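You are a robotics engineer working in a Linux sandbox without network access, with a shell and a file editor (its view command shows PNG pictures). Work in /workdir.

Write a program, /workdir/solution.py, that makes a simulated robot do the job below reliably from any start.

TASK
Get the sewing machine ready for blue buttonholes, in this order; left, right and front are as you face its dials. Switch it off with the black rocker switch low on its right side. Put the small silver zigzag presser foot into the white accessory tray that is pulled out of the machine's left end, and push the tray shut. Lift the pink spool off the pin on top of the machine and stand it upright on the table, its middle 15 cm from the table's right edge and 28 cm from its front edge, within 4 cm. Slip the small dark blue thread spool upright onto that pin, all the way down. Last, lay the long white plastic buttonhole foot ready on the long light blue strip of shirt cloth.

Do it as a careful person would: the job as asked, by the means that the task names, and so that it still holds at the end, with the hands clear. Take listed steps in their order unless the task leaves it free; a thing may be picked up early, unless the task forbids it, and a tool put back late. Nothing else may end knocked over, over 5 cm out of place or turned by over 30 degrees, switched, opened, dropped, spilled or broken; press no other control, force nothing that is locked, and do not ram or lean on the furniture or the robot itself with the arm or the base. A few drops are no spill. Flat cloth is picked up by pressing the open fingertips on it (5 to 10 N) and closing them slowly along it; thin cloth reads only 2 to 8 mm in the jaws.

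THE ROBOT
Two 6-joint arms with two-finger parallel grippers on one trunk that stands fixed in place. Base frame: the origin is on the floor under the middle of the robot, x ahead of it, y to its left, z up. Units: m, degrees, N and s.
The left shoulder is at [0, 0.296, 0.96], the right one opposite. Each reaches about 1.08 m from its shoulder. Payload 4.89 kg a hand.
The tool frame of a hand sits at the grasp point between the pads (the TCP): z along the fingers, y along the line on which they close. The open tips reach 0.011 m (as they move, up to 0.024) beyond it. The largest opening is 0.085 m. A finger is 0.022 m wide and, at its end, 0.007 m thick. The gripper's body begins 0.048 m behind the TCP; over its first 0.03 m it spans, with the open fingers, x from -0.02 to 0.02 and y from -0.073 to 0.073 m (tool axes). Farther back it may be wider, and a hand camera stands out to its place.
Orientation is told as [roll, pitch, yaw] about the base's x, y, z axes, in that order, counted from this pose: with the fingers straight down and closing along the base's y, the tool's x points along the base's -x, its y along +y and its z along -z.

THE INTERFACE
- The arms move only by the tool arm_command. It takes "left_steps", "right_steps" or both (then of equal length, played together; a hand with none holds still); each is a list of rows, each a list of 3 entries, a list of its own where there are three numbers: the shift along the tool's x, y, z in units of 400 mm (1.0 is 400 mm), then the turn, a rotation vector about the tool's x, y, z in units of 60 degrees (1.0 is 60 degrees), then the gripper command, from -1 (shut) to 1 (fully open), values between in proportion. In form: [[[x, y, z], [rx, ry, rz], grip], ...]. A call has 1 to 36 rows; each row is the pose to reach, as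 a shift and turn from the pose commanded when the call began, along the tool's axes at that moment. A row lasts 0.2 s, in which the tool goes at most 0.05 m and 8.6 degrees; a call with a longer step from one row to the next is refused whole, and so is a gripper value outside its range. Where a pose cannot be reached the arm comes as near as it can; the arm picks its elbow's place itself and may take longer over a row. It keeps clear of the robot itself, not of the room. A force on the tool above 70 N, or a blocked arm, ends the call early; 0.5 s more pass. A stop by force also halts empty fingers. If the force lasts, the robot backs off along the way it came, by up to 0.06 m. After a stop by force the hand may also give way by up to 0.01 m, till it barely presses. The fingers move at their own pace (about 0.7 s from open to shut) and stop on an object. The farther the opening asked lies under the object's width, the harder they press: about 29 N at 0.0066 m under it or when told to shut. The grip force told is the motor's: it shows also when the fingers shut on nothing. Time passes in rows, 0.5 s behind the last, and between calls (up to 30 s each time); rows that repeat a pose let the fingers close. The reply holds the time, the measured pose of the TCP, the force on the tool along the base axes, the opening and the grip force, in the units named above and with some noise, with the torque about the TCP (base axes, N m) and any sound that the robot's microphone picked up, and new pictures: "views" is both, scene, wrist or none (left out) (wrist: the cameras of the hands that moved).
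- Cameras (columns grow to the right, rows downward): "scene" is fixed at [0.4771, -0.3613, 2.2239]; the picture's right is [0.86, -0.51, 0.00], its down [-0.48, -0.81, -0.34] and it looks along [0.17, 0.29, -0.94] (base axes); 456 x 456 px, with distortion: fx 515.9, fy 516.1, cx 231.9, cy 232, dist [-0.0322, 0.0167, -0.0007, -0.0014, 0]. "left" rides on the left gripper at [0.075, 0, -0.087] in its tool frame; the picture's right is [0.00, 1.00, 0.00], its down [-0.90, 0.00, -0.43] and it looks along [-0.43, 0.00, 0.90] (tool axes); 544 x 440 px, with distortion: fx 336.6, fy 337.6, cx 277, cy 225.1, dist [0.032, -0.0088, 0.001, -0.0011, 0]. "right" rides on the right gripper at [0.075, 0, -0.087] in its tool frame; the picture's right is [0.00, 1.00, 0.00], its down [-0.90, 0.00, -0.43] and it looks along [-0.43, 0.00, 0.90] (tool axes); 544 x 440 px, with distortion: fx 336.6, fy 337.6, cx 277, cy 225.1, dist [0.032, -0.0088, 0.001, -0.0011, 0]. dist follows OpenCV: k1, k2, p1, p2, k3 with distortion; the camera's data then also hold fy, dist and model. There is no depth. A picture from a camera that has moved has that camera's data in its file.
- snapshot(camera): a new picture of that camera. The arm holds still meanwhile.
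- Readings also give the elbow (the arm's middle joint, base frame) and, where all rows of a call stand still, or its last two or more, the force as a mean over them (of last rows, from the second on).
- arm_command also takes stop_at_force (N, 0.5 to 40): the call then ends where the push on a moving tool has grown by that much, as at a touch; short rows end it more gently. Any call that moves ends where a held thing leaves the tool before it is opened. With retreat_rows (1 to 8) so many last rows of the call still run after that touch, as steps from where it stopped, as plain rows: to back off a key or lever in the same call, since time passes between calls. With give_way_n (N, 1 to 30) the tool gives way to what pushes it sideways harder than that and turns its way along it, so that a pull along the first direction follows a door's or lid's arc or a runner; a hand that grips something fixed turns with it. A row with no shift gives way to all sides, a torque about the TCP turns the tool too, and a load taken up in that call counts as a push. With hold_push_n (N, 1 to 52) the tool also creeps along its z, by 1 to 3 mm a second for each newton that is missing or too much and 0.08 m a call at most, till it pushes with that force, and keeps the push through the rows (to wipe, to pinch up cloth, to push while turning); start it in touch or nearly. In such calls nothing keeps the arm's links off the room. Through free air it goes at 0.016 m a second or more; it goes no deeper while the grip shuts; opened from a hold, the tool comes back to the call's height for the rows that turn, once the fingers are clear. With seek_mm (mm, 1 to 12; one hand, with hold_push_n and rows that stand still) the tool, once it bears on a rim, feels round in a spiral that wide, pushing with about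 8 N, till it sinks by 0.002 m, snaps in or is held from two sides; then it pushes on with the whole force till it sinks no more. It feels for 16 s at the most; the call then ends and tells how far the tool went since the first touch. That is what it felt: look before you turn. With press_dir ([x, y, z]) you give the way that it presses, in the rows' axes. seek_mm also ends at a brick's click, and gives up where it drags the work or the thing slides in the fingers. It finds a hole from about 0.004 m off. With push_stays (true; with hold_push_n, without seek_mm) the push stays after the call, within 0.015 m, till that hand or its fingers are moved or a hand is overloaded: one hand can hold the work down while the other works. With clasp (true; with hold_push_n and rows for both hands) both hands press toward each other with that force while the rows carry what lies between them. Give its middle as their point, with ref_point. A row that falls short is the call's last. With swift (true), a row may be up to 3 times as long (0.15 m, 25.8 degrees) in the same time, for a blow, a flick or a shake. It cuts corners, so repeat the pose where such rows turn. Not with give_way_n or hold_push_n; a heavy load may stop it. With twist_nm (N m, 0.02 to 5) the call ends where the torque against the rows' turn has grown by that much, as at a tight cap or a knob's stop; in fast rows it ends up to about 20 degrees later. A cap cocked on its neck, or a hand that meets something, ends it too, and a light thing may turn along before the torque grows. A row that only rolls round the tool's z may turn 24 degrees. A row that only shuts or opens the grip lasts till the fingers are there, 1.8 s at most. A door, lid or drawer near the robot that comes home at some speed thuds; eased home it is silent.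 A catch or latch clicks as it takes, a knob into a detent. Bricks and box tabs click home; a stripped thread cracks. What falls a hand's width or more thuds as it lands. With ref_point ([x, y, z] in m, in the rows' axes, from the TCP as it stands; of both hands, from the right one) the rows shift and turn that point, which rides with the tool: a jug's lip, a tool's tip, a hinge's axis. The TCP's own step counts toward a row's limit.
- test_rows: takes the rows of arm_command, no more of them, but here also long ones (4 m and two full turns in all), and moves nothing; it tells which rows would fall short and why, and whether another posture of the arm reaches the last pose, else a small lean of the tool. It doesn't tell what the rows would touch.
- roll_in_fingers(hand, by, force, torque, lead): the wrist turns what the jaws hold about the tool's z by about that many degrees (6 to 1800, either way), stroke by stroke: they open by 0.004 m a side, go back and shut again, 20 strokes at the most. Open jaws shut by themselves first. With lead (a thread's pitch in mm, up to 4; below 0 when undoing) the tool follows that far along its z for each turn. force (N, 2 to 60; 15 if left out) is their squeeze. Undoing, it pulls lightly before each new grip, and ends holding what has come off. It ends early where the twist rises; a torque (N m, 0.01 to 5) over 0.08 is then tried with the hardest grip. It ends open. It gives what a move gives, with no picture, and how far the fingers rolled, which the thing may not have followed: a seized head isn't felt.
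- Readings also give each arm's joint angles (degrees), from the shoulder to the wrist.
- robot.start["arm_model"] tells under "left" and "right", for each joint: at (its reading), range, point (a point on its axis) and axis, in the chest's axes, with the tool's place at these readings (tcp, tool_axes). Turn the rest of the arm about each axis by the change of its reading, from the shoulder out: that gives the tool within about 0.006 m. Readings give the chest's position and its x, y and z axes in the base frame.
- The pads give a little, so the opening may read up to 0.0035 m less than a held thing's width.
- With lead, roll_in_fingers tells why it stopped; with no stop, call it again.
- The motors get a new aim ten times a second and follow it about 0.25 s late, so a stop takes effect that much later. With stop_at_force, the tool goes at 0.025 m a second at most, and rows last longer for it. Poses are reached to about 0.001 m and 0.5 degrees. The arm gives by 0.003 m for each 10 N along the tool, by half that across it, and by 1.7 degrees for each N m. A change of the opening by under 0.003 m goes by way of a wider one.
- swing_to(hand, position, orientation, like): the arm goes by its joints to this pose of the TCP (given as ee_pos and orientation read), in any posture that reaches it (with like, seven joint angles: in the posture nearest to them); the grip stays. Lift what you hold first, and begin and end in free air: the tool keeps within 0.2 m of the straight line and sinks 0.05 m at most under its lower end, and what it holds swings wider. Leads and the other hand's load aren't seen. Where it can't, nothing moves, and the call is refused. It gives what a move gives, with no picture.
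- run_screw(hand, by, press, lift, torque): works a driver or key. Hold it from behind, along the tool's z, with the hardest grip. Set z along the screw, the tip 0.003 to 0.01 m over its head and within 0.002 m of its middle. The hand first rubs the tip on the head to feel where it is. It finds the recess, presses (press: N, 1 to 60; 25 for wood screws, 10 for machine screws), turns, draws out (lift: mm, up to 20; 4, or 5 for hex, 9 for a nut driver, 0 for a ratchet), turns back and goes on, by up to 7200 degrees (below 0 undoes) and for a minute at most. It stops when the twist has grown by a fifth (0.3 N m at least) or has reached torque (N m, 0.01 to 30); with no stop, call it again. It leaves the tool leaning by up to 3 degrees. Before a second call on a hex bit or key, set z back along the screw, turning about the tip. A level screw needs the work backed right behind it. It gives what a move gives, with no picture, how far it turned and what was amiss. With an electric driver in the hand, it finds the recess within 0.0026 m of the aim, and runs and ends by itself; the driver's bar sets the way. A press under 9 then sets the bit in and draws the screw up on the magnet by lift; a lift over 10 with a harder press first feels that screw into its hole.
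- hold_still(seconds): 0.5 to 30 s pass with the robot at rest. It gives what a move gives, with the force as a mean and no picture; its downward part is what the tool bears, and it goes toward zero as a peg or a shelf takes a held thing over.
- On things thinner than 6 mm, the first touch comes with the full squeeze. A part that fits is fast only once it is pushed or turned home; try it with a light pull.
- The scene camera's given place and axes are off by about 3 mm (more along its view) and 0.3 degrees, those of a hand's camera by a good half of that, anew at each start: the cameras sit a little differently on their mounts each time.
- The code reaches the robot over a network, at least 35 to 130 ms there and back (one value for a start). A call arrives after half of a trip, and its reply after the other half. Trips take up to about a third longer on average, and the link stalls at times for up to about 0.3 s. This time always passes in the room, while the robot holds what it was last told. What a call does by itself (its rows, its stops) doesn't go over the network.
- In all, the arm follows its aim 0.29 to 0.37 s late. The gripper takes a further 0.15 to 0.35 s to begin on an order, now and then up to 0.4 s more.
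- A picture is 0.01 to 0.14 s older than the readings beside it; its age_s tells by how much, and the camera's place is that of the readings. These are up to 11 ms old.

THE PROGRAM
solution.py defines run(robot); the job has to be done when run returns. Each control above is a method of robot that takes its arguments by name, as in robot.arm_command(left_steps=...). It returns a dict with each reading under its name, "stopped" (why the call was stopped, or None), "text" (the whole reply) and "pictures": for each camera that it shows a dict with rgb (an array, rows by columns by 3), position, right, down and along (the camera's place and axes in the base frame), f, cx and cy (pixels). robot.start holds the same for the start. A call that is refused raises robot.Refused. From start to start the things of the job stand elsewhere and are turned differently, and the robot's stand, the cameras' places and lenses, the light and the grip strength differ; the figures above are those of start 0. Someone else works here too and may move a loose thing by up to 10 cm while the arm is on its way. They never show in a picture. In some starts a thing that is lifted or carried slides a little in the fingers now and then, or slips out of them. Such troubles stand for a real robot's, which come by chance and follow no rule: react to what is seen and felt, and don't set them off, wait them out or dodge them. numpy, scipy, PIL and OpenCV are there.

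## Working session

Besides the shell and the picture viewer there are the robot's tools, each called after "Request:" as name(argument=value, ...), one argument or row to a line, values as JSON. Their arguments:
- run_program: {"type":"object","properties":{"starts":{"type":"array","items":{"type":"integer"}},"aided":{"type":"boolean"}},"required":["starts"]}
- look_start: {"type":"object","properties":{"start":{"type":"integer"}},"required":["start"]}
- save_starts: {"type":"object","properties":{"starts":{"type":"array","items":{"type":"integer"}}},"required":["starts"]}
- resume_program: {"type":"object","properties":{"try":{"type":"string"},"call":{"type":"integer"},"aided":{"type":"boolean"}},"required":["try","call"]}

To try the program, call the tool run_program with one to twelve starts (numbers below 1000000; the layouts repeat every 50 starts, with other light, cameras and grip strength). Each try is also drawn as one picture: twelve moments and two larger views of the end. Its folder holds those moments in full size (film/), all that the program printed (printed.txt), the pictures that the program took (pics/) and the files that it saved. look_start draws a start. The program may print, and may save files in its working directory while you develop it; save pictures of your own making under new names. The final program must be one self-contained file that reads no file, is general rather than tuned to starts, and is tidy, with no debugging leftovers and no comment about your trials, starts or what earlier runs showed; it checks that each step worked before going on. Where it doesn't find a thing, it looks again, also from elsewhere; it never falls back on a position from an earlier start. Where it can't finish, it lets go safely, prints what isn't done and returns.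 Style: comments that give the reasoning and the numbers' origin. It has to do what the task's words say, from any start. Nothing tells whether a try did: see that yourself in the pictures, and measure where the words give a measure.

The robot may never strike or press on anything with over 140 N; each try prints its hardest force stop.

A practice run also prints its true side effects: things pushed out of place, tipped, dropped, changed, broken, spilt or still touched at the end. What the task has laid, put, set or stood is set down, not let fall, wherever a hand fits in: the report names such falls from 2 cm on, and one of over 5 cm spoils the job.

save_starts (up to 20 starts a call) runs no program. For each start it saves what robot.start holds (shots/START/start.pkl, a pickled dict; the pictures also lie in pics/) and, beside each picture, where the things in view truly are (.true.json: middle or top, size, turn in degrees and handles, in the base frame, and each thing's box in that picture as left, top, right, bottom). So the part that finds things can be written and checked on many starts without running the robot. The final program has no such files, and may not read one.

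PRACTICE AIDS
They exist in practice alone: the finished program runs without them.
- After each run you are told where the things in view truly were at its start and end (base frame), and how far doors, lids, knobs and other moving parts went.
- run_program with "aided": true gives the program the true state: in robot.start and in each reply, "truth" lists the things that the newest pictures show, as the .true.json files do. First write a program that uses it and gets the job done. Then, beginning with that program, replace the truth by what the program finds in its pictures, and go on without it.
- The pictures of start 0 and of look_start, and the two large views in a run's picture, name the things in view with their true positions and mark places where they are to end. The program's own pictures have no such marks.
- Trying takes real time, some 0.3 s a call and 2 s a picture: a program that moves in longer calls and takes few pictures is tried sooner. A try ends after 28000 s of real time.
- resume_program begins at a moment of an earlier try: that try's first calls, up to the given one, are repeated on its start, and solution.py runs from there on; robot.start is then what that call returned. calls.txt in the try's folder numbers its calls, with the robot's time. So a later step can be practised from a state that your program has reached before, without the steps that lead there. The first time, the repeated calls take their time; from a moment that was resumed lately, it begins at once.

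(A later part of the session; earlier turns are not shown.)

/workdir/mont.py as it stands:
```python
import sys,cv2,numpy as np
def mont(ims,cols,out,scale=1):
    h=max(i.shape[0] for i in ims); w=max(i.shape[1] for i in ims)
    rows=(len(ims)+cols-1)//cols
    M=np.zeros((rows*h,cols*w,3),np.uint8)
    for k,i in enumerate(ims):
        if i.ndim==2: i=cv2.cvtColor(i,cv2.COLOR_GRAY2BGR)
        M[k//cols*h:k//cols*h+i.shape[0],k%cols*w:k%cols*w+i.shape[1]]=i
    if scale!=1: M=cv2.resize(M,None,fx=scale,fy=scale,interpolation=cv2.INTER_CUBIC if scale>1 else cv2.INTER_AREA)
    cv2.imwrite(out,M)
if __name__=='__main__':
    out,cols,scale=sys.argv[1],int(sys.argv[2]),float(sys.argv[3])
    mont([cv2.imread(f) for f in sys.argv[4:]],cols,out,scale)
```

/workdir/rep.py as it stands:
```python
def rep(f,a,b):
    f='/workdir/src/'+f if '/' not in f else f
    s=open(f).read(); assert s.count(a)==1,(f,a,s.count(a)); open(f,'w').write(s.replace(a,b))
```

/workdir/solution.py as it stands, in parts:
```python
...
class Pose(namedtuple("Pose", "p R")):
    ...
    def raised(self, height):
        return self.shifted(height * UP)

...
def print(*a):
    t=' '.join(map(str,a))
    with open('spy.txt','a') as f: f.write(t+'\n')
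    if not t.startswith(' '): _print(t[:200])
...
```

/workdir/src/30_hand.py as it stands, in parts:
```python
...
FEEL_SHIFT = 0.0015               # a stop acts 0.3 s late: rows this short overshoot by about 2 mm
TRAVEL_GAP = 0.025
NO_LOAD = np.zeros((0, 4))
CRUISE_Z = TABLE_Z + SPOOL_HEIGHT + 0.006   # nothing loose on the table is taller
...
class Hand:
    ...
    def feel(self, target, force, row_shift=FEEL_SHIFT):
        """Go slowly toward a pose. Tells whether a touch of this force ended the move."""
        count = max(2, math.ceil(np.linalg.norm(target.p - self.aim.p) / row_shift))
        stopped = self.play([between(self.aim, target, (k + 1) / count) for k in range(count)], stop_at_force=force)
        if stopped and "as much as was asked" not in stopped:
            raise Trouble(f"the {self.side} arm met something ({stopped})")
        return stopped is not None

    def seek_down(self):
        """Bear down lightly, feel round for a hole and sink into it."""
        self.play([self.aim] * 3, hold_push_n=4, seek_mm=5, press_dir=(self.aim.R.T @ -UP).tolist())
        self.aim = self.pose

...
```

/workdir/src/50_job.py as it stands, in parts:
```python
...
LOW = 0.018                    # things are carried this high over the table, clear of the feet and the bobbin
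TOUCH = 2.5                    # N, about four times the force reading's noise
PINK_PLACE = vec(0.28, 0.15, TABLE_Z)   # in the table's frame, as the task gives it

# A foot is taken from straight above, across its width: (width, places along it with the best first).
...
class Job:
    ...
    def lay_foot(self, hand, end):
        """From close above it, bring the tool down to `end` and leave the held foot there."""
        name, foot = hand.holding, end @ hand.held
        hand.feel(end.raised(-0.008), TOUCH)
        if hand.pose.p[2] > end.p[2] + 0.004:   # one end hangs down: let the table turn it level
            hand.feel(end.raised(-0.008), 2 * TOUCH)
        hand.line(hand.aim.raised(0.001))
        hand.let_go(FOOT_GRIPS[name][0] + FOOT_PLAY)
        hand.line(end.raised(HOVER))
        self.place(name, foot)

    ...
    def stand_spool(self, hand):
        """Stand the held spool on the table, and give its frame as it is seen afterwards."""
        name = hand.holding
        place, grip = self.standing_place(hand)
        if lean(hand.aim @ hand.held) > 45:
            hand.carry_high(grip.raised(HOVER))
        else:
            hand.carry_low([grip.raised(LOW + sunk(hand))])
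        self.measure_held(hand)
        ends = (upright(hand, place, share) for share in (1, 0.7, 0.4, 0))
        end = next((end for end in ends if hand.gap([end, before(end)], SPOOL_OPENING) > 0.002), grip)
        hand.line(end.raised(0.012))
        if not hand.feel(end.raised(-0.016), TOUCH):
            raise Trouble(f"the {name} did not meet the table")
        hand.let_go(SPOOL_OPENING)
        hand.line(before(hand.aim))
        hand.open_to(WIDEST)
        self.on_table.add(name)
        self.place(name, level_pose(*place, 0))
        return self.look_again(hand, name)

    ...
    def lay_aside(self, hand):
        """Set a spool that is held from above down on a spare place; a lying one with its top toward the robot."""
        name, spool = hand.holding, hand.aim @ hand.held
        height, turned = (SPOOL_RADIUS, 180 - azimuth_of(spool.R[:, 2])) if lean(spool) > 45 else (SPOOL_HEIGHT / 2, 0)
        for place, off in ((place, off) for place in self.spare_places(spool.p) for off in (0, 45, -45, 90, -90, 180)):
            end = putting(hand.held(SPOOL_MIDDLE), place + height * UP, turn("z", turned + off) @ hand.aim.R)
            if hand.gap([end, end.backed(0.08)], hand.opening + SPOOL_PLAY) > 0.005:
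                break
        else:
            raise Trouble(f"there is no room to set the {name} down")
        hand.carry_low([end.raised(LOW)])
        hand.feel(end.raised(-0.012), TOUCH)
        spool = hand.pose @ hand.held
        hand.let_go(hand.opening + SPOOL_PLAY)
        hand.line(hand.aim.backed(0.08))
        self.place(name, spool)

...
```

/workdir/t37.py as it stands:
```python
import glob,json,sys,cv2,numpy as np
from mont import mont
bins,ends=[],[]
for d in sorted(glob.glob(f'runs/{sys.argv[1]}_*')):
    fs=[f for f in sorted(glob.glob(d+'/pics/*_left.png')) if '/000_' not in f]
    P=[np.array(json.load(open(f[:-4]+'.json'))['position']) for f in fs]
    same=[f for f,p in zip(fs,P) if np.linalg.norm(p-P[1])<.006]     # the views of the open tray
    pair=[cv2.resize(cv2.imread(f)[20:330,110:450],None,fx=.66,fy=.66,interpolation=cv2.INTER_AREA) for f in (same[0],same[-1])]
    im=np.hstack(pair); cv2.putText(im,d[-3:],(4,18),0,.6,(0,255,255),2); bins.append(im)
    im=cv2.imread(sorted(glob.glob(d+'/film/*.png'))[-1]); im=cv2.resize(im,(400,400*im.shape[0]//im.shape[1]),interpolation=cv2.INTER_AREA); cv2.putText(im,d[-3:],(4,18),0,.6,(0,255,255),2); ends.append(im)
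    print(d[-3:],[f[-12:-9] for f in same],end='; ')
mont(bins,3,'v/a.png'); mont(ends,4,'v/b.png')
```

```bash
cd /workdir && python - <<'E'
from rep import rep
rep('50_job.py','''TOUCH = 2.5                    # N, about four times the force reading's noise
''','')
rep('30_hand.py','''TRAVEL_GAP = 0.025
''','''TOUCH = 2.5                       # N, about four times the force reading's noise
TRAVEL_GAP = 0.025
''')
rep('30_hand.py','''    def seek_down(self):''','''    def lower(self, end, beyond):
        """Go down to where the load should meet the ground, and by up to `beyond` more. Tells whether it has met it."""
        touched = self.feel(end.raised(-beyond), TOUCH)
        if touched and self.pose.p[2] > end.p[2] + 0.004:   # too early: it was noise, or one end hangs down
            touched = self.feel(end.raised(-beyond), 2 * TOUCH)
        return touched

    def seek_down(self):''')
rep('50_job.py','''        hand.feel(end.raised(-0.008), TOUCH)
        if hand.pose.p[2] > end.p[2] + 0.004:   # one end hangs down: let the table turn it level
            hand.feel(end.raised(-0.008), 2 * TOUCH)
''','''        hand.lower(end, 0.008)
''')
rep('50_job.py','''        if not hand.feel(end.raised(-0.016), TOUCH):
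''','''        if not hand.lower(end, 0.016):
''')
rep('50_job.py','''        hand.feel(end.raised(-0.012), TOUCH)
''','''        hand.lower(end, 0.012)
''')
E
cat src/[0-9]*.py > solution.py; cp solution.py final_1620.py; diff final_1510.py final_1620.py; md5sum solution.py; python - <<'E'
import glob,re,collections,numpy as np
# lay_foot without a touch: how deep?
for f in sorted(glob.glob('/workdir/runs/*/spy.txt')):
    for l in open(f):
        if 'stop=2.5' in l and l.strip().endswith('lay_foot') and 'TOUCH' not in l: print(f[14:-8],l[:150].strip())
E
```

```text
497a498
> TOUCH = 2.5                       # N, about four times the force reading's noise
668a670,676
>     def lower(self, end, beyond):
>         """Go down to where the load should meet the ground, and by up to `beyond` more. Tells whether it has met it."""
>         touched = self.feel(end.raised(-beyond), TOUCH)
>         if touched and self.pose.p[2] > end.p[2] + 0.004:   # too early: it was noise, or one end hangs down
>             touched = self.feel(end.raised(-beyond), 2 * TOUCH)
>         return touched
> 
918c926
<         self.thread = {PINK: redder > 0.3, BLUE: bluer > 0.85}   # they read about 0.6 and 1.1
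---
>         self.thread = {PINK: redder > 0.3, BLUE: bluer > 0.7}   # they read about 0.6 and, by the light, 0.76 to 1.1
1047c1055
<     if len(edges) < 36:
---
>     if len(edges) < 33:   # of fewer, the hole's 18 alone would make up the share asked for below
1062,1063c1070,1073
< def fit_held_spool(picture, guess, name):
<     """The frame of a spool between the fingers, where it may have slid and turned; or None.
---
> def seek_held_flange(picture, guess):
>     """The frame of a spool between the fingers, by its top alone; or None. It may have slid down till
>     it hangs by its flange."""
>     return seek_flange(picture, guess, 0.012) or seek_flange(picture, guess.raised(-0.016), 0.012)
1065,1068c1075,1078
<     The flange gives the top. The place where the thread ends on the lower flange gives the axis."""
<     guess = seek_flange(picture, guess, 0.012)
<     if guess is None:
<         return None
---
> 
> def fit_held_spool(picture, guess, name):
>     """The frame of a held spool whose top has been found, with the axis that it may have turned to; or None.
>     The place where the thread ends on the lower flange gives that axis."""
1319c1329,1330
<         """A patch of the thread's colour and size, 50 by 27 mm, that the spool's outline fits."""
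---
>         """A patch of the thread's colour that the spool's outline fits. The thread is 50 by 27 mm, but
>         its shaded side may show no colour."""
1324c1335
<             if 40 < max(size) < 75 and 18 < min(size) < 45:
---
>             if 35 < max(size) < 75 and 12 < min(size) < 45:
1410d1420
< TOUCH = 2.5                    # N, about four times the force reading's noise
1421a1432
> SPOOL_GRIP_Z, PAD_MIDDLE = 0.036, vec(0, 0, 0.01)   # that point of the tool takes a spool this far above its underside
1432c1443,1448
<     return putting(vec(0, 0, 0.01), spool.p + 0.036 * UP, tool_axes(tilt, azimuth, 180))
---
>     return putting(PAD_MIDDLE, spool.p + SPOOL_GRIP_Z * UP, tool_axes(tilt, azimuth, 180))
> 
> 
> def sunk(hand):
>     """How far the held spool has slid down out of that grip."""
>     return max(hand.held.local(PAD_MIDDLE)[2] - SPOOL_GRIP_Z, 0)
1717,1719c1733
<         hand.feel(end.raised(-0.008), TOUCH)
<         if hand.pose.p[2] > end.p[2] + 0.004:   # one end hangs down: let the table turn it level
<             hand.feel(end.raised(-0.008), 2 * TOUCH)
---
>         hand.lower(end, 0.008)
1906,1912c1920,1930
<         """See how the spool sits in the fingers now. Tells whether that could be made out."""
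<         for _ in range(2):
<             spool = fit_held_spool(hand.picture(), hand.pose @ hand.held, hand.holding)
<             if spool is not None:
<                 hand.hold(hand.holding, hand.pose.inverse() @ spool)
<                 return True
<             hand.line(hand.aim.raised(0.01).backed(0.01))   # another background
---
>         """See how the spool sits in the fingers now. Tells whether its axis could be made out as well as its top."""
>         for again in (False, True):
>             if again:
>                 hand.line(hand.aim.raised(0.012))   # another background
>             picture = hand.picture()
>             top = seek_held_flange(picture, hand.pose @ hand.held)
>             if top is not None:
>                 spool = fit_held_spool(picture, top, hand.holding)
>                 hand.hold(hand.holding, hand.pose.inverse() @ (spool or top))
>                 if spool is not None:
>                     return True
1914a1933,1938
>     def check_blue_spool(self, hand):
>         """Only a spool that is well held and can be measured goes to the pin; any other is stood and taken anew."""
>         if not self.measure_held(hand) or sunk(hand) > 0.012:   # at 18 mm it hangs by its flange
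>             self.best_tilt = SPOOL_TILTS[1]   # flatter fingers show more of its thread
>             raise Trouble("the blue spool has slid in the fingers")
> 
1920c1944,1947
<         can take a spool; the roomy and near ones first."""
---
>         can take a spool. First come the roomy and near ones from which it would not roll off the table's end."""
>         def merit(place):
>             return min(self.room_at(place), 0.06) + 0.4 * min(self.room.table.local(place)[1], 0.2) - 0.1 * distance(place, near)
> 
1922c1949
<         for place in sorted(places, key=lambda place: 0.1 * distance(place, near) - min(self.room_at(place), 0.07)):
---
>         for place in sorted(places, key=merit, reverse=True):
1951c1978
<             hand.carry_low([grip.raised(LOW)])
---
>             hand.carry_low([grip.raised(LOW + sunk(hand))])
1956c1983
<         if not hand.feel(end.raised(-0.016), TOUCH):
---
>         if not hand.lower(end, 0.016):
2056c2083
<         hand.feel(end.raised(-0.012), TOUCH)
---
>         hand.lower(end, 0.012)
2120d2146
<             ways = self.pin_ways(hand, over)
2122c2148,2151
<             for way in ways[:1]:
---
>             self.measure_held(hand)
>             if sunk(hand) > 0.005:   # it may not be off the pin yet
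>                 self.lift_on_pin(hand, over.raised(sunk(hand)))
>             for way in self.pin_ways(hand, hand.aim)[:1]:
2152,2153c2181
<             over = grip.raised(OVER_PIN)
<             hand.hoist(self.pin_ways(hand, over), over)
---
>             self.carry_to_pin(hand, grip.raised(OVER_PIN))
2165a2194,2203
>     def carry_to_pin(self, hand, over):
>         ways = self.pin_ways(hand, over)
>         if not ways:
>             return hand.carry_high(over)
>         way = ways[hand.carry_low([way[0] for way in ways])]
>         hand.line(way[1])
>         self.check_blue_spool(hand)   # one that hangs lower than is thought would catch on the machine's edge
>         for pose in way[1:]:
>             hand.line(pose.raised(sunk(hand)))
> 
2171,2173c2209
<             if not self.measure_held(hand):
<                 self.best_tilt = SPOOL_TILTS[1]   # flatter fingers show more of its thread
<                 raise Trouble("the blue spool is not to be made out in the fingers")
---
>             self.check_blue_spool(hand)
dd851e8ac9d2305a80c17fb319d9a768  solution.py
014_start38 213 421.0 l 36 stop=2.5 [0.5345, 0.3236, 0.8009] [0.0, 0.0, 31.5] F [-0.3, -0.1, -0.2] w 0.021  lay_foot
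014_start38 239 480.4 l 36 stop=2.5 [0.5354, 0.3226, 0.8004] [-0.1, -0.4, 30.9] F [-0.7, -0.2, 0.1] w 0.0207  lay_foot
014_start38 264 538.7 l 36 stop=2.5 [0.5375, 0.3242, 0.7996] [0.0, 0.0, 31.0] F [-0.9, -0.1, -0.7] w 0.0207  lay_foot
014_start38 288 598.1 l 36 stop=2.5 [0.5387, 0.3237, 0.8] [0.0, 0.0, 32.4] F [-1.4, 0.3, 0.6] w 0.0209  lay_foot
014_start38 315 660.9 l 36 stop=2.5 [0.5412, 0.3261, 0.7992] [0.0, 0.0, 32.0] F [-0.4, 0.0, -0.2] w 0.0206  lay_foot
033_start136 154 342.1 l 18 stop=2.5 [0.4828, 0.144, 0.792] [0.1, 0.0, 86.5] F [-0.3, -0.3, -0.7] w 0.0 stopped in row 10 (left hand): the held thing left the to
```

Request:
run_program(
  starts=[215,216,217,218,219,220,221,223,224,225,228,229],
)

```text
start 215: the program ran to its end; ended at 297 s after 179 calls; force stops 0; side effects: none; picture: runs/063_start215/film.png
truly, at the start (base frame, m): power switch middle [0.824, -0.099, 0.818], turned to 12.0 degrees (shut -12.0, open 12.0); zigzag presser foot middle [0.562, 0.251, 0.763], turned 158.0 degrees; accessory tray top [0.829, 0.262, 0.782], turned -90.0 degrees; accessory tray middle [0.821, 0.304, 0.812], slid to 0.1 (shut 0.0, open 0.1); thread spool middle [0.87, -0.026, 1.081], turned -59.0 degrees; table right end top [0.685, 0.09, 0.76], turned -90.0 degrees; thread spool middle [0.643, -0.004, 0.787], turned 142.0 degrees; spool pin top [0.87, -0.026, 1.054], turned -90.0 degrees; white buttonhole foot middle [0.595, 0.121, 0.764], turned 121.0 degrees; shirt placket strip middle [0.432, 0.115, 0.761]
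truly, at the end (base frame, m): accessory tray middle [0.821, 0.204, 0.812], slid to 0.0 (shut 0.0, open 0.1); thread spool middle [0.644, 0.066, 0.787], turned -14.0 degrees; table right end top [0.685, 0.09, 0.76], turned -90.0 degrees; thread spool middle [0.869, -0.026, 1.081], turned 77.0 degrees; spool pin top [0.87, -0.026, 1.054], turned -90.0 degrees; white buttonhole foot middle [0.436, 0.127, 0.765], turned 176.0 degrees; shirt placket strip middle [0.432, 0.115, 0.761]
truly, parts that move: power switch turns from -12 (shut) to 12 (open) degrees: 12 at the start, -12 to 12 on the way, -12 at the end; accessory tray slides from 0 (shut) to 100 (open) mm: 100 at the start, -0 to 100 on the way, 0 at the end; winder spindle turns from 0 (shut) to 360 (open) degrees: -0 at the start, -0 to -0 on the way, -0 at the end; bobbin winder slides from 0 (shut) to 10 (open) mm: 0 at the start, 0 to 0 on the way, 0 at the end; stitch dial turns from -100 (shut) to 100 (open) degrees: -60 at the start, -60 to -60 on the way, -60 at the end; thread tension dial turns from -50 (shut) to 50 (open) degrees: -0 at the start, -0 to -0 on the way, -0 at the end; hand wheel turns from 0 (shut) to 360 (open) degrees: 0 at the start, 0 to 0 on the way, 0 at the end; stitch length dial turns from -90 (shut) to 90 (open) degrees: 45 at the start, 45 to 45 on the way, 45 at the end
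All steps are done.

start 216: the program ran to its end; ended at 332 s after 186 calls; force stops 0; side effects: none; picture: runs/063_start216/film.png
truly, at the start (base frame, m): power switch middle [0.874, -0.149, 0.818], turned to 12.0 degrees (shut -12.0, open 12.0); zigzag presser foot middle [0.682, 0.153, 0.763], turned 17.0 degrees; accessory tray top [0.879, 0.212, 0.782], turned -90.0 degrees; accessory tray middle [0.871, 0.254, 0.812], slid to 0.1 (shut 0.0, open 0.1); thread spool middle [0.92, -0.076, 1.081], turned -59.0 degrees; table right end top [0.735, 0.04, 0.76], turned -90.0 degrees; thread spool middle [0.623, -0.027, 0.787], turned -65.0 degrees; spool pin top [0.92, -0.076, 1.054], turned -90.0 degrees; white buttonhole foot middle [0.657, 0.102, 0.764], turned -90.0 degrees; shirt placket strip middle [0.482, 0.065, 0.761]
truly, at the end (base frame, m): power switch middle [0.874, -0.149, 0.818], turned to -12.0 degrees (shut -12.0, open 12.0); accessory tray middle [0.871, 0.154, 0.812], slid to 0.0 (shut 0.0, open 0.1); thread spool middle [0.693, 0.017, 0.787], turned -60.0 degrees; table right end top [0.735, 0.04, 0.76], turned -90.0 degrees; thread spool middle [0.92, -0.076, 1.081], turned -135.0 degrees; spool pin top [0.92, -0.076, 1.054], turned -90.0 degrees; white buttonhole foot middle [0.486, 0.073, 0.765], turned 176.0 degrees; shirt placket strip middle [0.483, 0.065, 0.761]
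truly, parts that move: power switch turns from -12 (shut) to 12 (open) degrees: 12 at the start, -12 to 12 on the way, -12 at the end; accessory tray slides from 0 (shut) to 100 (open) mm: 100 at the start, -0 to 100 on the way, 0 at the end; winder spindle turns from 0 (shut) to 360 (open) degrees: -0 at the start, -0 to -0 on the way, -0 at the end; bobbin winder slides from 0 (shut) to 10 (open) mm: 0 at the start, 0 to 0 on the way, 0 at the end; stitch dial turns from -100 (shut) to 100 (open) degrees: -60 at the start, -60 to -60 on the way, -60 at the end; thread tension dial turns from -50 (shut) to 50 (open) degrees: -0 at the start, -0 to -0 on the way, -0 at the end; hand wheel turns from 0 (shut) to 360 (open) degrees: 0 at the start, 0 to 0 on the way, 0 at the end; stitch length dial turns from -90 (shut) to 90 (open) degrees: 45 at the start, 45 to 45 on the way, 45 at the end
All steps are done.

start 217: the program ran to its end; ended at 381 s after 214 calls; force stops 0; side effects: none; picture: runs/063_start217/film.png
truly, at the start (base frame, m): power switch middle [0.824, -0.099, 0.818], turned to 12.0 degrees (shut -12.0, open 12.0); zigzag presser foot middle [0.536, 0.249, 0.763], turned -145.0 degrees; accessory tray top [0.829, 0.262, 0.782], turned -90.0 degrees; accessory tray middle [0.821, 0.304, 0.812], slid to 0.1 (shut 0.0, open 0.1); thread spool middle [0.87, -0.026, 1.081], turned -59.0 degrees; table right end top [0.685, 0.09, 0.76], turned -90.0 degrees; thread spool middle [0.548, -0.01, 0.787], turned 6.0 degrees; spool pin top [0.87, -0.026, 1.054], turned -90.0 degrees; white buttonhole foot middle [0.609, 0.179, 0.764], turned 85.0 degrees; shirt placket strip middle [0.432, 0.115, 0.761]
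truly, at the end (base frame, m): power switch middle [0.824, -0.099, 0.818], turned to -12.0 degrees (shut -12.0, open 12.0); accessory tray middle [0.821, 0.204, 0.812], slid to 0.0 (shut 0.0, open 0.1); thread spool middle [0.631, 0.049, 0.787], turned -55.0 degrees; table right end top [0.685, 0.09, 0.76], turned -90.0 degrees; thread spool middle [0.869, -0.025, 1.081], turned -59.0 degrees; spool pin top [0.87, -0.026, 1.054], turned -90.0 degrees; white buttonhole foot middle [0.431, 0.107, 0.765], turned -4.0 degrees; shirt placket strip middle [0.432, 0.115, 0.761]
truly, parts that move: power switch turns from -12 (shut) to 12 (open) degrees: 12 at the start, -12 to 12 on the way, -12 at the end; accessory tray slides from 0 (shut) to 100 (open) mm: 100 at the start, -0 to 100 on the way, 0 at the end; winder spindle turns from 0 (shut) to 360 (open) degrees: -0 at the start, -0 to -0 on the way, -0 at the end; bobbin winder slides from 0 (shut) to 10 (open) mm: 0 at the start, 0 to 0 on the way, 0 at the end; stitch dial turns from -100 (shut) to 100 (open) degrees: -60 at the start, -60 to -60 on the way, -60 at the end; thread tension dial turns from -50 (shut) to 50 (open) degrees: -0 at the start, -0 to -0 on the way, -0 at the end; hand wheel turns from 0 (shut) to 360 (open) degrees: 0 at the start, 0 to 0 on the way, 0 at the end; stitch length dial turns from -90 (shut) to 90 (open) degrees: 45 at the start, 45 to 45 on the way, 45 at the end
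Trouble: the zigzag foot is not where it was seen.
All steps are done.

start 218: the program ran to its end; ended at 314 s after 180 calls; force stops 0; side effects: none; picture: runs/063_start218/film.png
truly, at the start (base frame, m): power switch middle [0.924, -0.099, 0.818], turned to 12.0 degrees (shut -12.0, open 12.0); zigzag presser foot middle [0.71, 0.235, 0.763], turned 42.0 degrees; accessory tray top [0.929, 0.262, 0.782], turned -90.0 degrees; accessory tray middle [0.921, 0.303, 0.812], slid to 0.1 (shut 0.0, open 0.1); thread spool middle [0.97, -0.026, 1.081], turned -59.0 degrees; table right end top [0.785, 0.09, 0.76], turned -90.0 degrees; thread spool middle [0.67, 0.003, 0.787], turned 154.0 degrees; spool pin top [0.97, -0.026, 1.054], turned -90.0 degrees; white buttonhole foot middle [0.752, 0.156, 0.764], turned 94.0 degrees; shirt placket strip middle [0.532, 0.115, 0.761]
truly, at the end (base frame, m): accessory tray middle [0.921, 0.204, 0.812], slid to 0.0 (shut 0.0, open 0.1); thread spool middle [0.739, 0.056, 0.787], turned -60.0 degrees; table right end top [0.785, 0.09, 0.76], turned -90.0 degrees; thread spool middle [0.97, -0.027, 1.081], turned 84.0 degrees; spool pin top [0.97, -0.026, 1.054], turned -90.0 degrees; white buttonhole foot middle [0.531, 0.106, 0.765], turned -4.0 degrees; shirt placket strip middle [0.532, 0.116, 0.761]
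truly, parts that move: power switch turns from -12 (shut) to 12 (open) degrees: 12 at the start, -12 to 12 on the way, -12 at the end; accessory tray slides from 0 (shut) to 100 (open) mm: 100 at the start, -0 to 100 on the way, 0 at the end; winder spindle turns from 0 (shut) to 360 (open) degrees: -0 at the start, -0 to -0 on the way, -0 at the end; bobbin winder slides from 0 (shut) to 10 (open) mm: 0 at the start, 0 to 0 on the way, 0 at the end; stitch dial turns from -100 (shut) to 100 (open) degrees: -60 at the start, -60 to -60 on the way, -60 at the end; thread tension dial turns from -50 (shut) to 50 (open) degrees: -0 at the start, -0 to -0 on the way, -0 at the end; hand wheel turns from 0 (shut) to 360 (open) degrees: 0 at the start, 0 to 0 on the way, 0 at the end; stitch length dial turns from -90 (shut) to 90 (open) degrees: 45 at the start, 45 to 45 on the way, 45 at the end
All steps are done.

start 219: the program ran to its end; ended at 303 s after 181 calls; force stops 0; side effects: none; picture: runs/063_start219/film.png
truly, at the start (base frame, m): power switch middle [0.724, -0.199, 0.818], turned to 12.0 degrees (shut -12.0, open 12.0); zigzag presser foot middle [0.482, 0.107, 0.763], turned -32.0 degrees; accessory tray top [0.729, 0.162, 0.782], turned -90.0 degrees; accessory tray middle [0.721, 0.204, 0.812], slid to 0.1 (shut 0.0, open 0.1); thread spool middle [0.77, -0.126, 1.081], turned -59.0 degrees; table right end top [0.585, -0.01, 0.76], turned -90.0 degrees; thread spool middle [0.414, -0.059, 0.787], turned 134.0 degrees; spool pin top [0.77, -0.126, 1.054], turned -90.0 degrees; white buttonhole foot middle [0.556, 0.037, 0.764], turned 143.0 degrees; shirt placket strip middle [0.332, 0.015, 0.761]; winder spindle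 middle [0.726, -0.156, 1.06], turned to -0.0 degrees (shut 0.0, open 360.0); bobbin winder middle [0.726, -0.149, 1.056], slid to 0.0 (shut 0.0, open 0.01); stitch dial middle [0.681, -0.146, 1.0], turned to -60.0 degrees (shut -100.0, open 100.0); hand wheel middle [0.747, -0.209, 0.998], turned to 0.0 degrees (shut 0.0, open 360.0); thread tension dial middle [0.684, 0.013, 1.008], turned to -0.0 degrees (shut -50.0, open 50.0); stitch length dial middle [0.681, -0.146, 0.928], turned to 45.0 degrees (shut -90.0, open 90.0)
truly, at the end (base frame, m): power switch middle [0.724, -0.199, 0.818], turned to -12.0 degrees (shut -12.0, open 12.0); accessory tray middle [0.721, 0.104, 0.812], slid to 0.0 (shut 0.0, open 0.1); thread spool middle [0.556, -0.061, 0.787], turned -60.0 degrees; table right end top [0.585, -0.01, 0.76], turned -90.0 degrees; thread spool middle [0.769, -0.125, 1.081], turned 54.0 degrees; spool pin top [0.77, -0.126, 1.054], turned -90.0 degrees; white buttonhole foot middle [0.334, 0.023, 0.765], turned 176.0 degrees; shirt placket strip middle [0.332, 0.015, 0.761]; winder spindle middle [0.726, -0.156, 1.06], turned to 0.0 degrees (shut 0.0, open 360.0); stitch dial middle [0.681, -0.146, 1.0], turned to -60.0 degrees (shut -100.0, open 100.0); bobbin winder middle [0.726, -0.149, 1.056], slid to 0.0 (shut 0.0, open 0.01); hand wheel middle [0.747, -0.209, 0.998], turned to -0.0 degrees (shut 0.0, open 360.0)
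truly, parts that move: power switch turns from -12 (shut) to 12 (open) degrees: 12 at the start, -12 to 12 on the way, -12 at the end; accessory tray slides from 0 (shut) to 100 (open) mm: 100 at the start, -0 to 100 on the way, 0 at the end; winder spindle turns from 0 (shut) to 360 (open) degrees: -0 at the start, -0 to -0 on the way, 0 at the end; bobbin winder slides from 0 (shut) to 10 (open) mm: 0 at the start, 0 to 0 on the way, 0 at the end; stitch dial turns from -100 (shut) to 100 (open) degrees: -60 at the start, -60 to -60 on the way, -60 at the end; hand wheel turns from 0 (shut) to 360 (open) degrees: 0 at the start, 0 to 0 on the way, -0 at the end; thread tension dial turns from -50 (shut) to 50 (open) degrees: -0 at the start, -0 to -0 on the way, 0 at the end; stitch length dial turns from -90 (shut) to 90 (open) degrees: 45 at the start, 45 to 45 on the way, 45 at the end
All steps are done.

start 220: the program ran to its end; ended at 329 s after 197 calls; force stops 0; side effects: none; picture: runs/063_start220/film.png
truly, at the start (base frame, m): zigzag presser foot middle [0.447, 0.061, 0.763], turned -154.0 degrees; accessory tray top [0.729, 0.062, 0.782], turned -90.0 degrees; accessory tray middle [0.721, 0.104, 0.812], slid to 0.1 (shut 0.0, open 0.1); thread spool middle [0.77, -0.226, 1.081], turned -59.0 degrees; table right end top [0.585, -0.11, 0.76], turned -90.0 degrees; thread spool middle [0.471, -0.209, 0.787], turned 111.0 degrees; spool pin top [0.77, -0.226, 1.054], turned -90.0 degrees; white buttonhole foot middle [0.552, -0.028, 0.764], turned -18.0 degrees; shirt placket strip middle [0.332, -0.085, 0.761]; winder spindle middle [0.726, -0.256, 1.06], turned to -0.0 degrees (shut 0.0, open 360.0); bobbin winder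 middle [0.726, -0.249, 1.056], slid to 0.0 (shut 0.0, open 0.01); stitch dial middle [0.681, -0.246, 1.0], turned to -60.0 degrees (shut -100.0, open 100.0); thread tension dial middle [0.684, -0.087, 1.008], turned to -0.0 degrees (shut -50.0, open 50.0); stitch length dial middle [0.681, -0.246, 0.928], turned to 45.0 degrees (shut -90.0, open 90.0); hand wheel middle [0.747, -0.309, 0.998], turned to 0.0 degrees (shut 0.0, open 360.0)
truly, at the end (base frame, m): power switch middle [0.724, -0.299, 0.818], turned to -12.0 degrees (shut -12.0, open 12.0); accessory tray middle [0.721, 0.004, 0.812], slid to 0.0 (shut 0.0, open 0.1); thread spool middle [0.53, -0.15, 0.787], turned -59.0 degrees; table right end top [0.585, -0.11, 0.76], turned -90.0 degrees; thread spool middle [0.77, -0.226, 1.081], turned 42.0 degrees; white buttonhole foot middle [0.329, -0.095, 0.765], turned -4.0 degrees; shirt placket strip middle [0.333, -0.086, 0.76]; winder spindle middle [0.726, -0.256, 1.06], turned to -0.0 degrees (shut 0.0, open 360.0); stitch dial middle [0.681, -0.246, 1.0], turned to -60.0 degrees (shut -100.0, open 100.0); bobbin winder middle [0.726, -0.249, 1.056], slid to 0.0 (shut 0.0, open 0.01); hand wheel middle [0.747, -0.309, 0.998], turned to 0.0 degrees (shut 0.0, open 360.0); stitch length dial middle [0.681, -0.246, 0.928], turned to 45.0 degrees (shut -90.0, open 90.0)
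truly, parts that move: accessory tray slides from 0 (shut) to 100 (open) mm: 100 at the start, -0 to 100 on the way, 0 at the end; winder spindle turns from 0 (shut) to 360 (open) degrees: -0 at the start, -0 to -0 on the way, -0 at the end; bobbin winder slides from 0 (shut) to 10 (open) mm: 0 at the start, 0 to 0 on the way, 0 at the end; stitch dial turns from -100 (shut) to 100 (open) degrees: -60 at the start, -60 to -60 on the way, -60 at the end; thread tension dial turns from -50 (shut) to 50 (open) degrees: -0 at the start, -0 to -0 on the way, -0 at the end; stitch length dial turns from -90 (shut) to 90 (open) degrees: 45 at the start, 45 to 45 on the way, 45 at the end; hand wheel turns from 0 (shut) to 360 (open) degrees: 0 at the start, 0 to 0 on the way, 0 at the end; thread take-up lever turns from 0 (shut) to 48 (open) degrees: 0 at the start, 0 to 0 on the way, 0 at the end
Trouble: the fingers missed the buttonhole foot.
All steps are done.

start 221: the program ran to its end; ended at 425 s after 248 calls; force stops 0; side effects: none; picture: runs/063_start221/film.png
truly, at the start (base frame, m): power switch middle [0.974, -0.049, 0.818], turned to 12.0 degrees (shut -12.0, open 12.0); zigzag presser foot middle [0.687, 0.298, 0.763], turned -144.0 degrees; accessory tray top [0.979, 0.312, 0.782], turned -90.0 degrees; accessory tray middle [0.971, 0.353, 0.812], slid to 0.1 (shut 0.0, open 0.1); thread spool middle [1.02, 0.024, 1.081], turned -59.0 degrees; table right end top [0.835, 0.14, 0.76], turned -90.0 degrees; thread spool middle [0.678, 0.04, 0.787], turned 4.0 degrees; white buttonhole foot middle [0.793, 0.204, 0.764], turned 118.0 degrees; shirt placket strip middle [0.582, 0.165, 0.761]
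truly, at the end (base frame, m): accessory tray top [0.979, 0.212, 0.782], turned -90.0 degrees; accessory tray middle [0.971, 0.253, 0.812], slid to 0.0 (shut 0.0, open 0.1); thread spool middle [0.785, 0.104, 0.787], turned -64.0 degrees; table right end top [0.835, 0.14, 0.76], turned -90.0 degrees; thread spool middle [1.019, 0.025, 1.081], turned 32.0 degrees; white buttonhole foot middle [0.587, 0.175, 0.765], turned 176.0 degrees; shirt placket strip middle [0.583, 0.165, 0.761]
truly, parts that move: power switch turns from -12 (shut) to 12 (open) degrees: 12 at the start, -12 to 12 on the way, -12 at the end; accessory tray slides from 0 (shut) to 100 (open) mm: 100 at the start, -0 to 100 on the way, 0 at the end; winder spindle turns from 0 (shut) to 360 (open) degrees: -0 at the start, -0 to -0 on the way, -0 at the end; bobbin winder slides from 0 (shut) to 10 (open) mm: 0 at the start, 0 to 0 on the way, 0 at the end; stitch dial turns from -100 (shut) to 100 (open) degrees: -60 at the start, -60 to -60 on the way, -60 at the end; thread tension dial turns from -50 (shut) to 50 (open) degrees: -0 at the start, -0 to -0 on the way, -0 at the end; hand wheel turns from 0 (shut) to 360 (open) degrees: 0 at the start, 0 to 0 on the way, -0 at the end; stitch length dial turns from -90 (shut) to 90 (open) degrees: 45 at the start, 45 to 45 on the way, 45 at the end
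Trouble: the blue spool has turned too far in the fingers.
All steps are done.

start 223: the program ran to its end; ended at 312 s after 181 calls; force stops 0; side effects: none; picture: runs/063_start223/film.png
truly, at the start (base frame, m): power switch middle [0.774, -0.149, 0.818], turned to 12.0 degrees (shut -12.0, open 12.0); zigzag presser foot middle [0.596, 0.221, 0.763], turned 80.0 degrees; accessory tray top [0.779, 0.212, 0.782], turned -90.0 degrees; accessory tray middle [0.771, 0.254, 0.812], slid to 0.1 (shut 0.0, open 0.1); thread spool middle [0.82, -0.076, 1.081], turned -59.0 degrees; table right end top [0.635, 0.04, 0.76], turned -90.0 degrees; thread spool middle [0.545, -0.051, 0.787], turned 130.0 degrees; spool pin top [0.82, -0.076, 1.054], turned -90.0 degrees; white buttonhole foot middle [0.55, 0.051, 0.764], turned -98.0 degrees; shirt placket strip middle [0.382, 0.065, 0.761]; thread tension dial middle [0.734, 0.063, 1.008], turned to -0.0 degrees (shut -50.0, open 50.0)
truly, at the end (base frame, m): power switch middle [0.774, -0.149, 0.818], turned to -12.0 degrees (shut -12.0, open 12.0); accessory tray middle [0.771, 0.154, 0.812], slid to 0.0 (shut 0.0, open 0.1); thread spool middle [0.593, -0.01, 0.787], turned -60.0 degrees; table right end top [0.635, 0.04, 0.76], turned -90.0 degrees; thread spool middle [0.819, -0.076, 1.081], turned 59.0 degrees; spool pin top [0.82, -0.076, 1.054], turned -90.0 degrees; white buttonhole foot middle [0.383, 0.072, 0.765], turned 176.0 degrees; shirt placket strip middle [0.382, 0.065, 0.761]
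truly, parts that move: power switch turns from -12 (shut) to 12 (open) degrees: 12 at the start, -12 to 12 on the way, -12 at the end; accessory tray slides from 0 (shut) to 100 (open) mm: 100 at the start, -0 to 100 on the way, 0 at the end; thread tension dial turns from -50 (shut) to 50 (open) degrees: -0 at the start, -0 to -0 on the way, -0 at the end; reverse key slides from 0 (shut) to 3 (open) mm: -0 at the start, -0 to -0 on the way, -0 at the end; winder spindle turns from 0 (shut) to 360 (open) degrees: -0 at the start, -0 to -0 on the way, -0 at the end; bobbin winder slides from 0 (shut) to 10 (open) mm: 0 at the start, 0 to 0 on the way, 0 at the end; stitch dial turns from -100 (shut) to 100 (open) degrees: -60 at the start, -60 to -60 on the way, -60 at the end; hand wheel turns from 0 (shut) to 360 (open) degrees: 0 at the start, 0 to 0 on the way, -0 at the end
All steps are done.

start 224: the program ran to its end; ended at 358 s after 210 calls; force stops 0; side effects: none; picture: runs/063_start224/film.png
truly, at the start (base frame, m): power switch middle [0.724, 0.001, 0.818], turned to 12.0 degrees (shut -12.0, open 12.0); zigzag presser foot middle [0.416, 0.279, 0.763], turned -157.0 degrees; accessory tray top [0.729, 0.362, 0.782], turned -90.0 degrees; accessory tray middle [0.721, 0.404, 0.812], slid to 0.1 (shut 0.0, open 0.1); thread spool middle [0.77, 0.074, 1.081], turned -59.0 degrees; table right end top [0.585, 0.19, 0.76], turned -90.0 degrees; thread spool middle [0.563, 0.089, 0.787], turned -7.0 degrees; spool pin top [0.77, 0.074, 1.054], turned -90.0 degrees; white buttonhole foot middle [0.499, 0.231, 0.764], turned -95.0 degrees; shirt placket strip middle [0.332, 0.215, 0.761]; winder spindle middle [0.726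, 0.044, 1.06], turned to -0.0 degrees (shut 0.0, open 360.0); stitch dial middle [0.681, 0.054, 1.0], turned to -60.0 degrees (shut -100.0, open 100.0); bobbin winder middle [0.726, 0.051, 1.056], slid to 0.0 (shut 0.0, open 0.01); hand wheel middle [0.747, -0.009, 0.998], turned to 0.0 degrees (shut 0.0, open 360.0)
truly, at the end (base frame, m): power switch middle [0.724, 0.001, 0.818], turned to -12.0 degrees (shut -12.0, open 12.0); accessory tray middle [0.721, 0.304, 0.812], slid to 0.0 (shut 0.0, open 0.1); thread spool middle [0.516, 0.149, 0.787], turned -59.0 degrees; table right end top [0.585, 0.19, 0.76], turned -90.0 degrees; thread spool middle [0.77, 0.073, 1.081], turned -56.0 degrees; white buttonhole foot middle [0.335, 0.222, 0.765], turned 176.0 degrees; shirt placket strip middle [0.333, 0.215, 0.761]; thread tension dial middle [0.684, 0.213, 1.008], turned to -0.0 degrees (shut -50.0, open 50.0)
truly, parts that move: power switch turns from -12 (shut) to 12 (open) degrees: 12 at the start, -12 to 12 on the way, -12 at the end; accessory tray slides from 0 (shut) to 100 (open) mm: 100 at the start, -0 to 100 on the way, 0 at the end; winder spindle turns from 0 (shut) to 360 (open) degrees: -0 at the start, -0 to -0 on the way, -0 at the end; stitch dial turns from -100 (shut) to 100 (open) degrees: -60 at the start, -60 to -60 on the way, -60 at the end; bobbin winder slides from 0 (shut) to 10 (open) mm: 0 at the start, 0 to 0 on the way, 0 at the end; hand wheel turns from 0 (shut) to 360 (open) degrees: 0 at the start, 0 to 0 on the way, 0 at the end; thread tension dial turns from -50 (shut) to 50 (open) degrees: -0 at the start, -0 to -0 on the way, -0 at the end; reverse key slides from 0 (shut) to 3 (open) mm: -0 at the start, -0 to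 -0 on the way, -0 at the end
Trouble: the fingers missed the zigzag foot.
Trouble: the zigzag foot slipped out of the fingers.
All steps are done.

start 225: the program ran to its end; ended at 324 s after 177 calls; force stops 0; side effects: none; picture: runs/063_start225/film.png
truly, at the start (base frame, m): power switch middle [0.974, -0.249, 0.818], turned to 12.0 degrees (shut -12.0, open 12.0); zigzag presser foot middle [0.778, 0.033, 0.763], turned 6.0 degrees; accessory tray top [0.979, 0.112, 0.782], turned -90.0 degrees; accessory tray middle [0.971, 0.153, 0.812], slid to 0.1 (shut 0.0, open 0.1); thread spool middle [1.02, -0.176, 1.081], turned -59.0 degrees; table right end top [0.835, -0.06, 0.76], turned -90.0 degrees; thread spool middle [0.776, -0.161, 0.787], turned -35.0 degrees; spool pin top [1.02, -0.176, 1.054], turned -90.0 degrees; white buttonhole foot middle [0.756, -0.02, 0.764], turned 82.0 degrees; shirt placket strip middle [0.582, -0.035, 0.761]
truly, at the end (base frame, m): power switch middle [0.974, -0.249, 0.818], turned to -12.0 degrees (shut -12.0, open 12.0); accessory tray middle [0.971, 0.053, 0.812], slid to 0.0 (shut 0.0, open 0.1); thread spool middle [0.799, -0.089, 0.787], turned -5.0 degrees; table right end top [0.835, -0.06, 0.76], turned -90.0 degrees; thread spool middle [1.018, -0.176, 1.081], turned -101.0 degrees; spool pin top [1.02, -0.176, 1.054], turned -90.0 degrees; white buttonhole foot middle [0.585, -0.028, 0.765], turned 176.0 degrees; shirt placket strip middle [0.582, -0.035, 0.761]
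truly, parts that move: power switch turns from -12 (shut) to 12 (open) degrees: 12 at the start, -12 to 12 on the way, -12 at the end; accessory tray slides from 0 (shut) to 100 (open) mm: 100 at the start, -0 to 100 on the way, 0 at the end; winder spindle turns from 0 (shut) to 360 (open) degrees: -0 at the start, -0 to -0 on the way, -0 at the end; bobbin winder slides from 0 (shut) to 10 (open) mm: 0 at the start, 0 to 0 on the way, 0 at the end; stitch dial turns from -100 (shut) to 100 (open) degrees: -60 at the start, -60 to -60 on the way, -60 at the end; thread tension dial turns from -50 (shut) to 50 (open) degrees: -0 at the start, -0 to -0 on the way, -0 at the end; hand wheel turns from 0 (shut) to 360 (open) degrees: 0 at the start, 0 to 0 on the way, 0 at the end; stitch length dial turns from -90 (shut) to 90 (open) degrees: 45 at the start, 45 to 45 on the way, 45 at the end
All steps are done.

start 228: the program ran to its end; ended at 349 s after 201 calls; force stops 0; side effects: none; picture: runs/063_start228/film.png
truly, at the start (base frame, m): power switch middle [0.874, 0.051, 0.818], turned to 12.0 degrees (shut -12.0, open 12.0); zigzag presser foot middle [0.606, 0.412, 0.763], turned 135.0 degrees; accessory tray top [0.879, 0.412, 0.782], turned -90.0 degrees; accessory tray middle [0.871, 0.454, 0.812], slid to 0.1 (shut 0.0, open 0.1); thread spool middle [0.92, 0.124, 1.081], turned -59.0 degrees; table right end top [0.735, 0.24, 0.76], turned -90.0 degrees; thread spool middle [0.591, 0.151, 0.787], turned -175.0 degrees; spool pin top [0.92, 0.124, 1.054], turned -90.0 degrees; white buttonhole foot middle [0.717, 0.333, 0.764], turned 162.0 degrees; shirt placket strip middle [0.482, 0.265, 0.761]
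truly, at the end (base frame, m): power switch middle [0.874, 0.051, 0.818], turned to -12.0 degrees (shut -12.0, open 12.0); accessory tray middle [0.871, 0.354, 0.812], slid to 0.0 (shut 0.0, open 0.1); thread spool middle [0.683, 0.198, 0.787], turned -57.0 degrees; table right end top [0.735, 0.24, 0.76], turned -90.0 degrees; thread spool middle [0.919, 0.124, 1.081], turned 120.0 degrees; spool pin top [0.92, 0.124, 1.054], turned -90.0 degrees; white buttonhole foot middle [0.487, 0.276, 0.765], turned 176.0 degrees; shirt placket strip middle [0.482, 0.265, 0.761]
truly, parts that move: power switch turns from -12 (shut) to 12 (open) degrees: 12 at the start, -12 to 12 on the way, -12 at the end; accessory tray slides from 0 (shut) to 100 (open) mm: 100 at the start, -0 to 100 on the way, 0 at the end; winder spindle turns from 0 (shut) to 360 (open) degrees: -0 at the start, -0 to -0 on the way, 0 at the end; bobbin winder slides from 0 (shut) to 10 (open) mm: 0 at the start, 0 to 0 on the way, 0 at the end; stitch dial turns from -100 (shut) to 100 (open) degrees: -60 at the start, -60 to -60 on the way, -60 at the end; thread tension dial turns from -50 (shut) to 50 (open) degrees: -0 at the start, -0 to -0 on the way, 0 at the end; hand wheel turns from 0 (shut) to 360 (open) degrees: 0 at the start, 0 to 0 on the way, 0 at the end; stitch length dial turns from -90 (shut) to 90 (open) degrees: 45 at the start, 45 to 45 on the way, 45 at the end
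Trouble: the zigzag foot slipped out of the fingers.
All steps are done.

start 229: the program ran to its end; ended at 305 s after 181 calls; force stops 0; side effects: none; picture: runs/063_start229/film.png
truly, at the start (base frame, m): power switch middle [0.774, -0.249, 0.818], turned to 12.0 degrees (shut -12.0, open 12.0); zigzag presser foot middle [0.471, 0.093, 0.763], turned 82.0 degrees; accessory tray top [0.779, 0.112, 0.782], turned -90.0 degrees; accessory tray middle [0.771, 0.154, 0.812], slid to 0.1 (shut 0.0, open 0.1); thread spool middle [0.82, -0.176, 1.081], turned -59.0 degrees; table right end top [0.635, -0.06, 0.76], turned -90.0 degrees; thread spool middle [0.488, -0.153, 0.787], turned 160.0 degrees; spool pin top [0.82, -0.176, 1.054], turned -90.0 degrees; white buttonhole foot middle [0.589, 0.025, 0.764], turned -112.0 degrees; shirt placket strip middle [0.382, -0.035, 0.761]; winder spindle middle [0.776, -0.206, 1.06], turned to -0.0 degrees (shut 0.0, open 360.0); stitch dial middle [0.731, -0.196, 1.0], turned to -60.0 degrees (shut -100.0, open 100.0); bobbin winder middle [0.776, -0.199, 1.056], slid to 0.0 (shut 0.0, open 0.01)
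truly, at the end (base frame, m): power switch middle [0.774, -0.249, 0.818], turned to -12.0 degrees (shut -12.0, open 12.0); accessory tray middle [0.771, 0.054, 0.812], slid to 0.0 (shut 0.0, open 0.1); thread spool middle [0.586, -0.096, 0.787], turned -44.0 degrees; table right end top [0.635, -0.06, 0.76], turned -90.0 degrees; thread spool middle [0.819, -0.177, 1.081], turned 94.0 degrees; white buttonhole foot middle [0.385, -0.026, 0.765], turned 176.0 degrees; shirt placket strip middle [0.382, -0.035, 0.761]; stitch dial middle [0.731, -0.196, 1.0], turned to -60.0 degrees (shut -100.0, open 100.0); winder spindle middle [0.776, -0.206, 1.06], turned to -0.0 degrees (shut 0.0, open 360.0); bobbin winder middle [0.776, -0.199, 1.056], slid to 0.0 (shut 0.0, open 0.01)
truly, parts that move: power switch turns from -12 (shut) to 12 (open) degrees: 12 at the start, -12 to 12 on the way, -12 at the end; accessory tray slides from 0 (shut) to 100 (open) mm: 100 at the start, -0 to 100 on the way, 0 at the end; winder spindle turns from 0 (shut) to 360 (open) degrees: -0 at the start, -0 to -0 on the way, -0 at the end; stitch dial turns from -100 (shut) to 100 (open) degrees: -60 at the start, -60 to -60 on the way, -60 at the end; bobbin winder slides from 0 (shut) to 10 (open) mm: 0 at the start, 0 to 0 on the way, 0 at the end; thread tension dial turns from -50 (shut) to 50 (open) degrees: -0 at the start, -0 to -0 on the way, 0 at the end; hand wheel turns from 0 (shut) to 360 (open) degrees: 0 at the start, 0 to 0 on the way, 0 at the end; stitch length dial turns from -90 (shut) to 90 (open) degrees: 45 at the start, 45 to 45 on the way, 45 at the end
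All steps are done.
```

```bash
cd /workdir && python t37.py 063; for s in 217 221; do ls runs/063_start$s/pics/*.png | tr '\n' ' ' | sed "s#runs/063_start$s/pics/##g; s/.png//g"; echo; done
```

```text
215 ['040', '074']; 216 ['045', '078']; 217 ['043', '091', '122']; 218 ['042', '075']; 219 ['042', '078']; 220 ['042', '082']; 221 ['043', '118']; 223 ['042', '078']; 224 ['042', '062', '088', '119']; 225 ['045', '079']; 228 ['042', '067', '101']; 229 ['041', '074']; 000_left 000_right 000_scene 003_left 007_right 013_right 016_right 022_right 028_right 037_right 043_left 047_left 051_left 056_left 061_left 066_left 071_left 076_left 081_left 086_left 091_left 094_left 098_left 122_left 136_left 144_right 148_right 154_right 161_right 168_right 173_right 175_right 178_right 181_right 186_right 194_right 199_right 210_right 216_left 219_left 222_left 240_left 243_left 249_right 
000_left 000_right 000_scene 003_left 007_right 013_right 016_right 021_right 026_right 035_right 043_left 048_left 051_left 055_left 061_left 066_left 071_left 076_left 081_left 086_left 089_left 118_left 131_left 136_left 141_left 146_left 154_left 161_left 165_left 167_left 172_left 175_left 179_left 183_left 191_left 196_left 201_left 207_left 212_left 214_left 218_left 221_left 226_left 233_left 239_left 250_left 253_left 256_left 259_left 277_left 280_left 283_left 
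```

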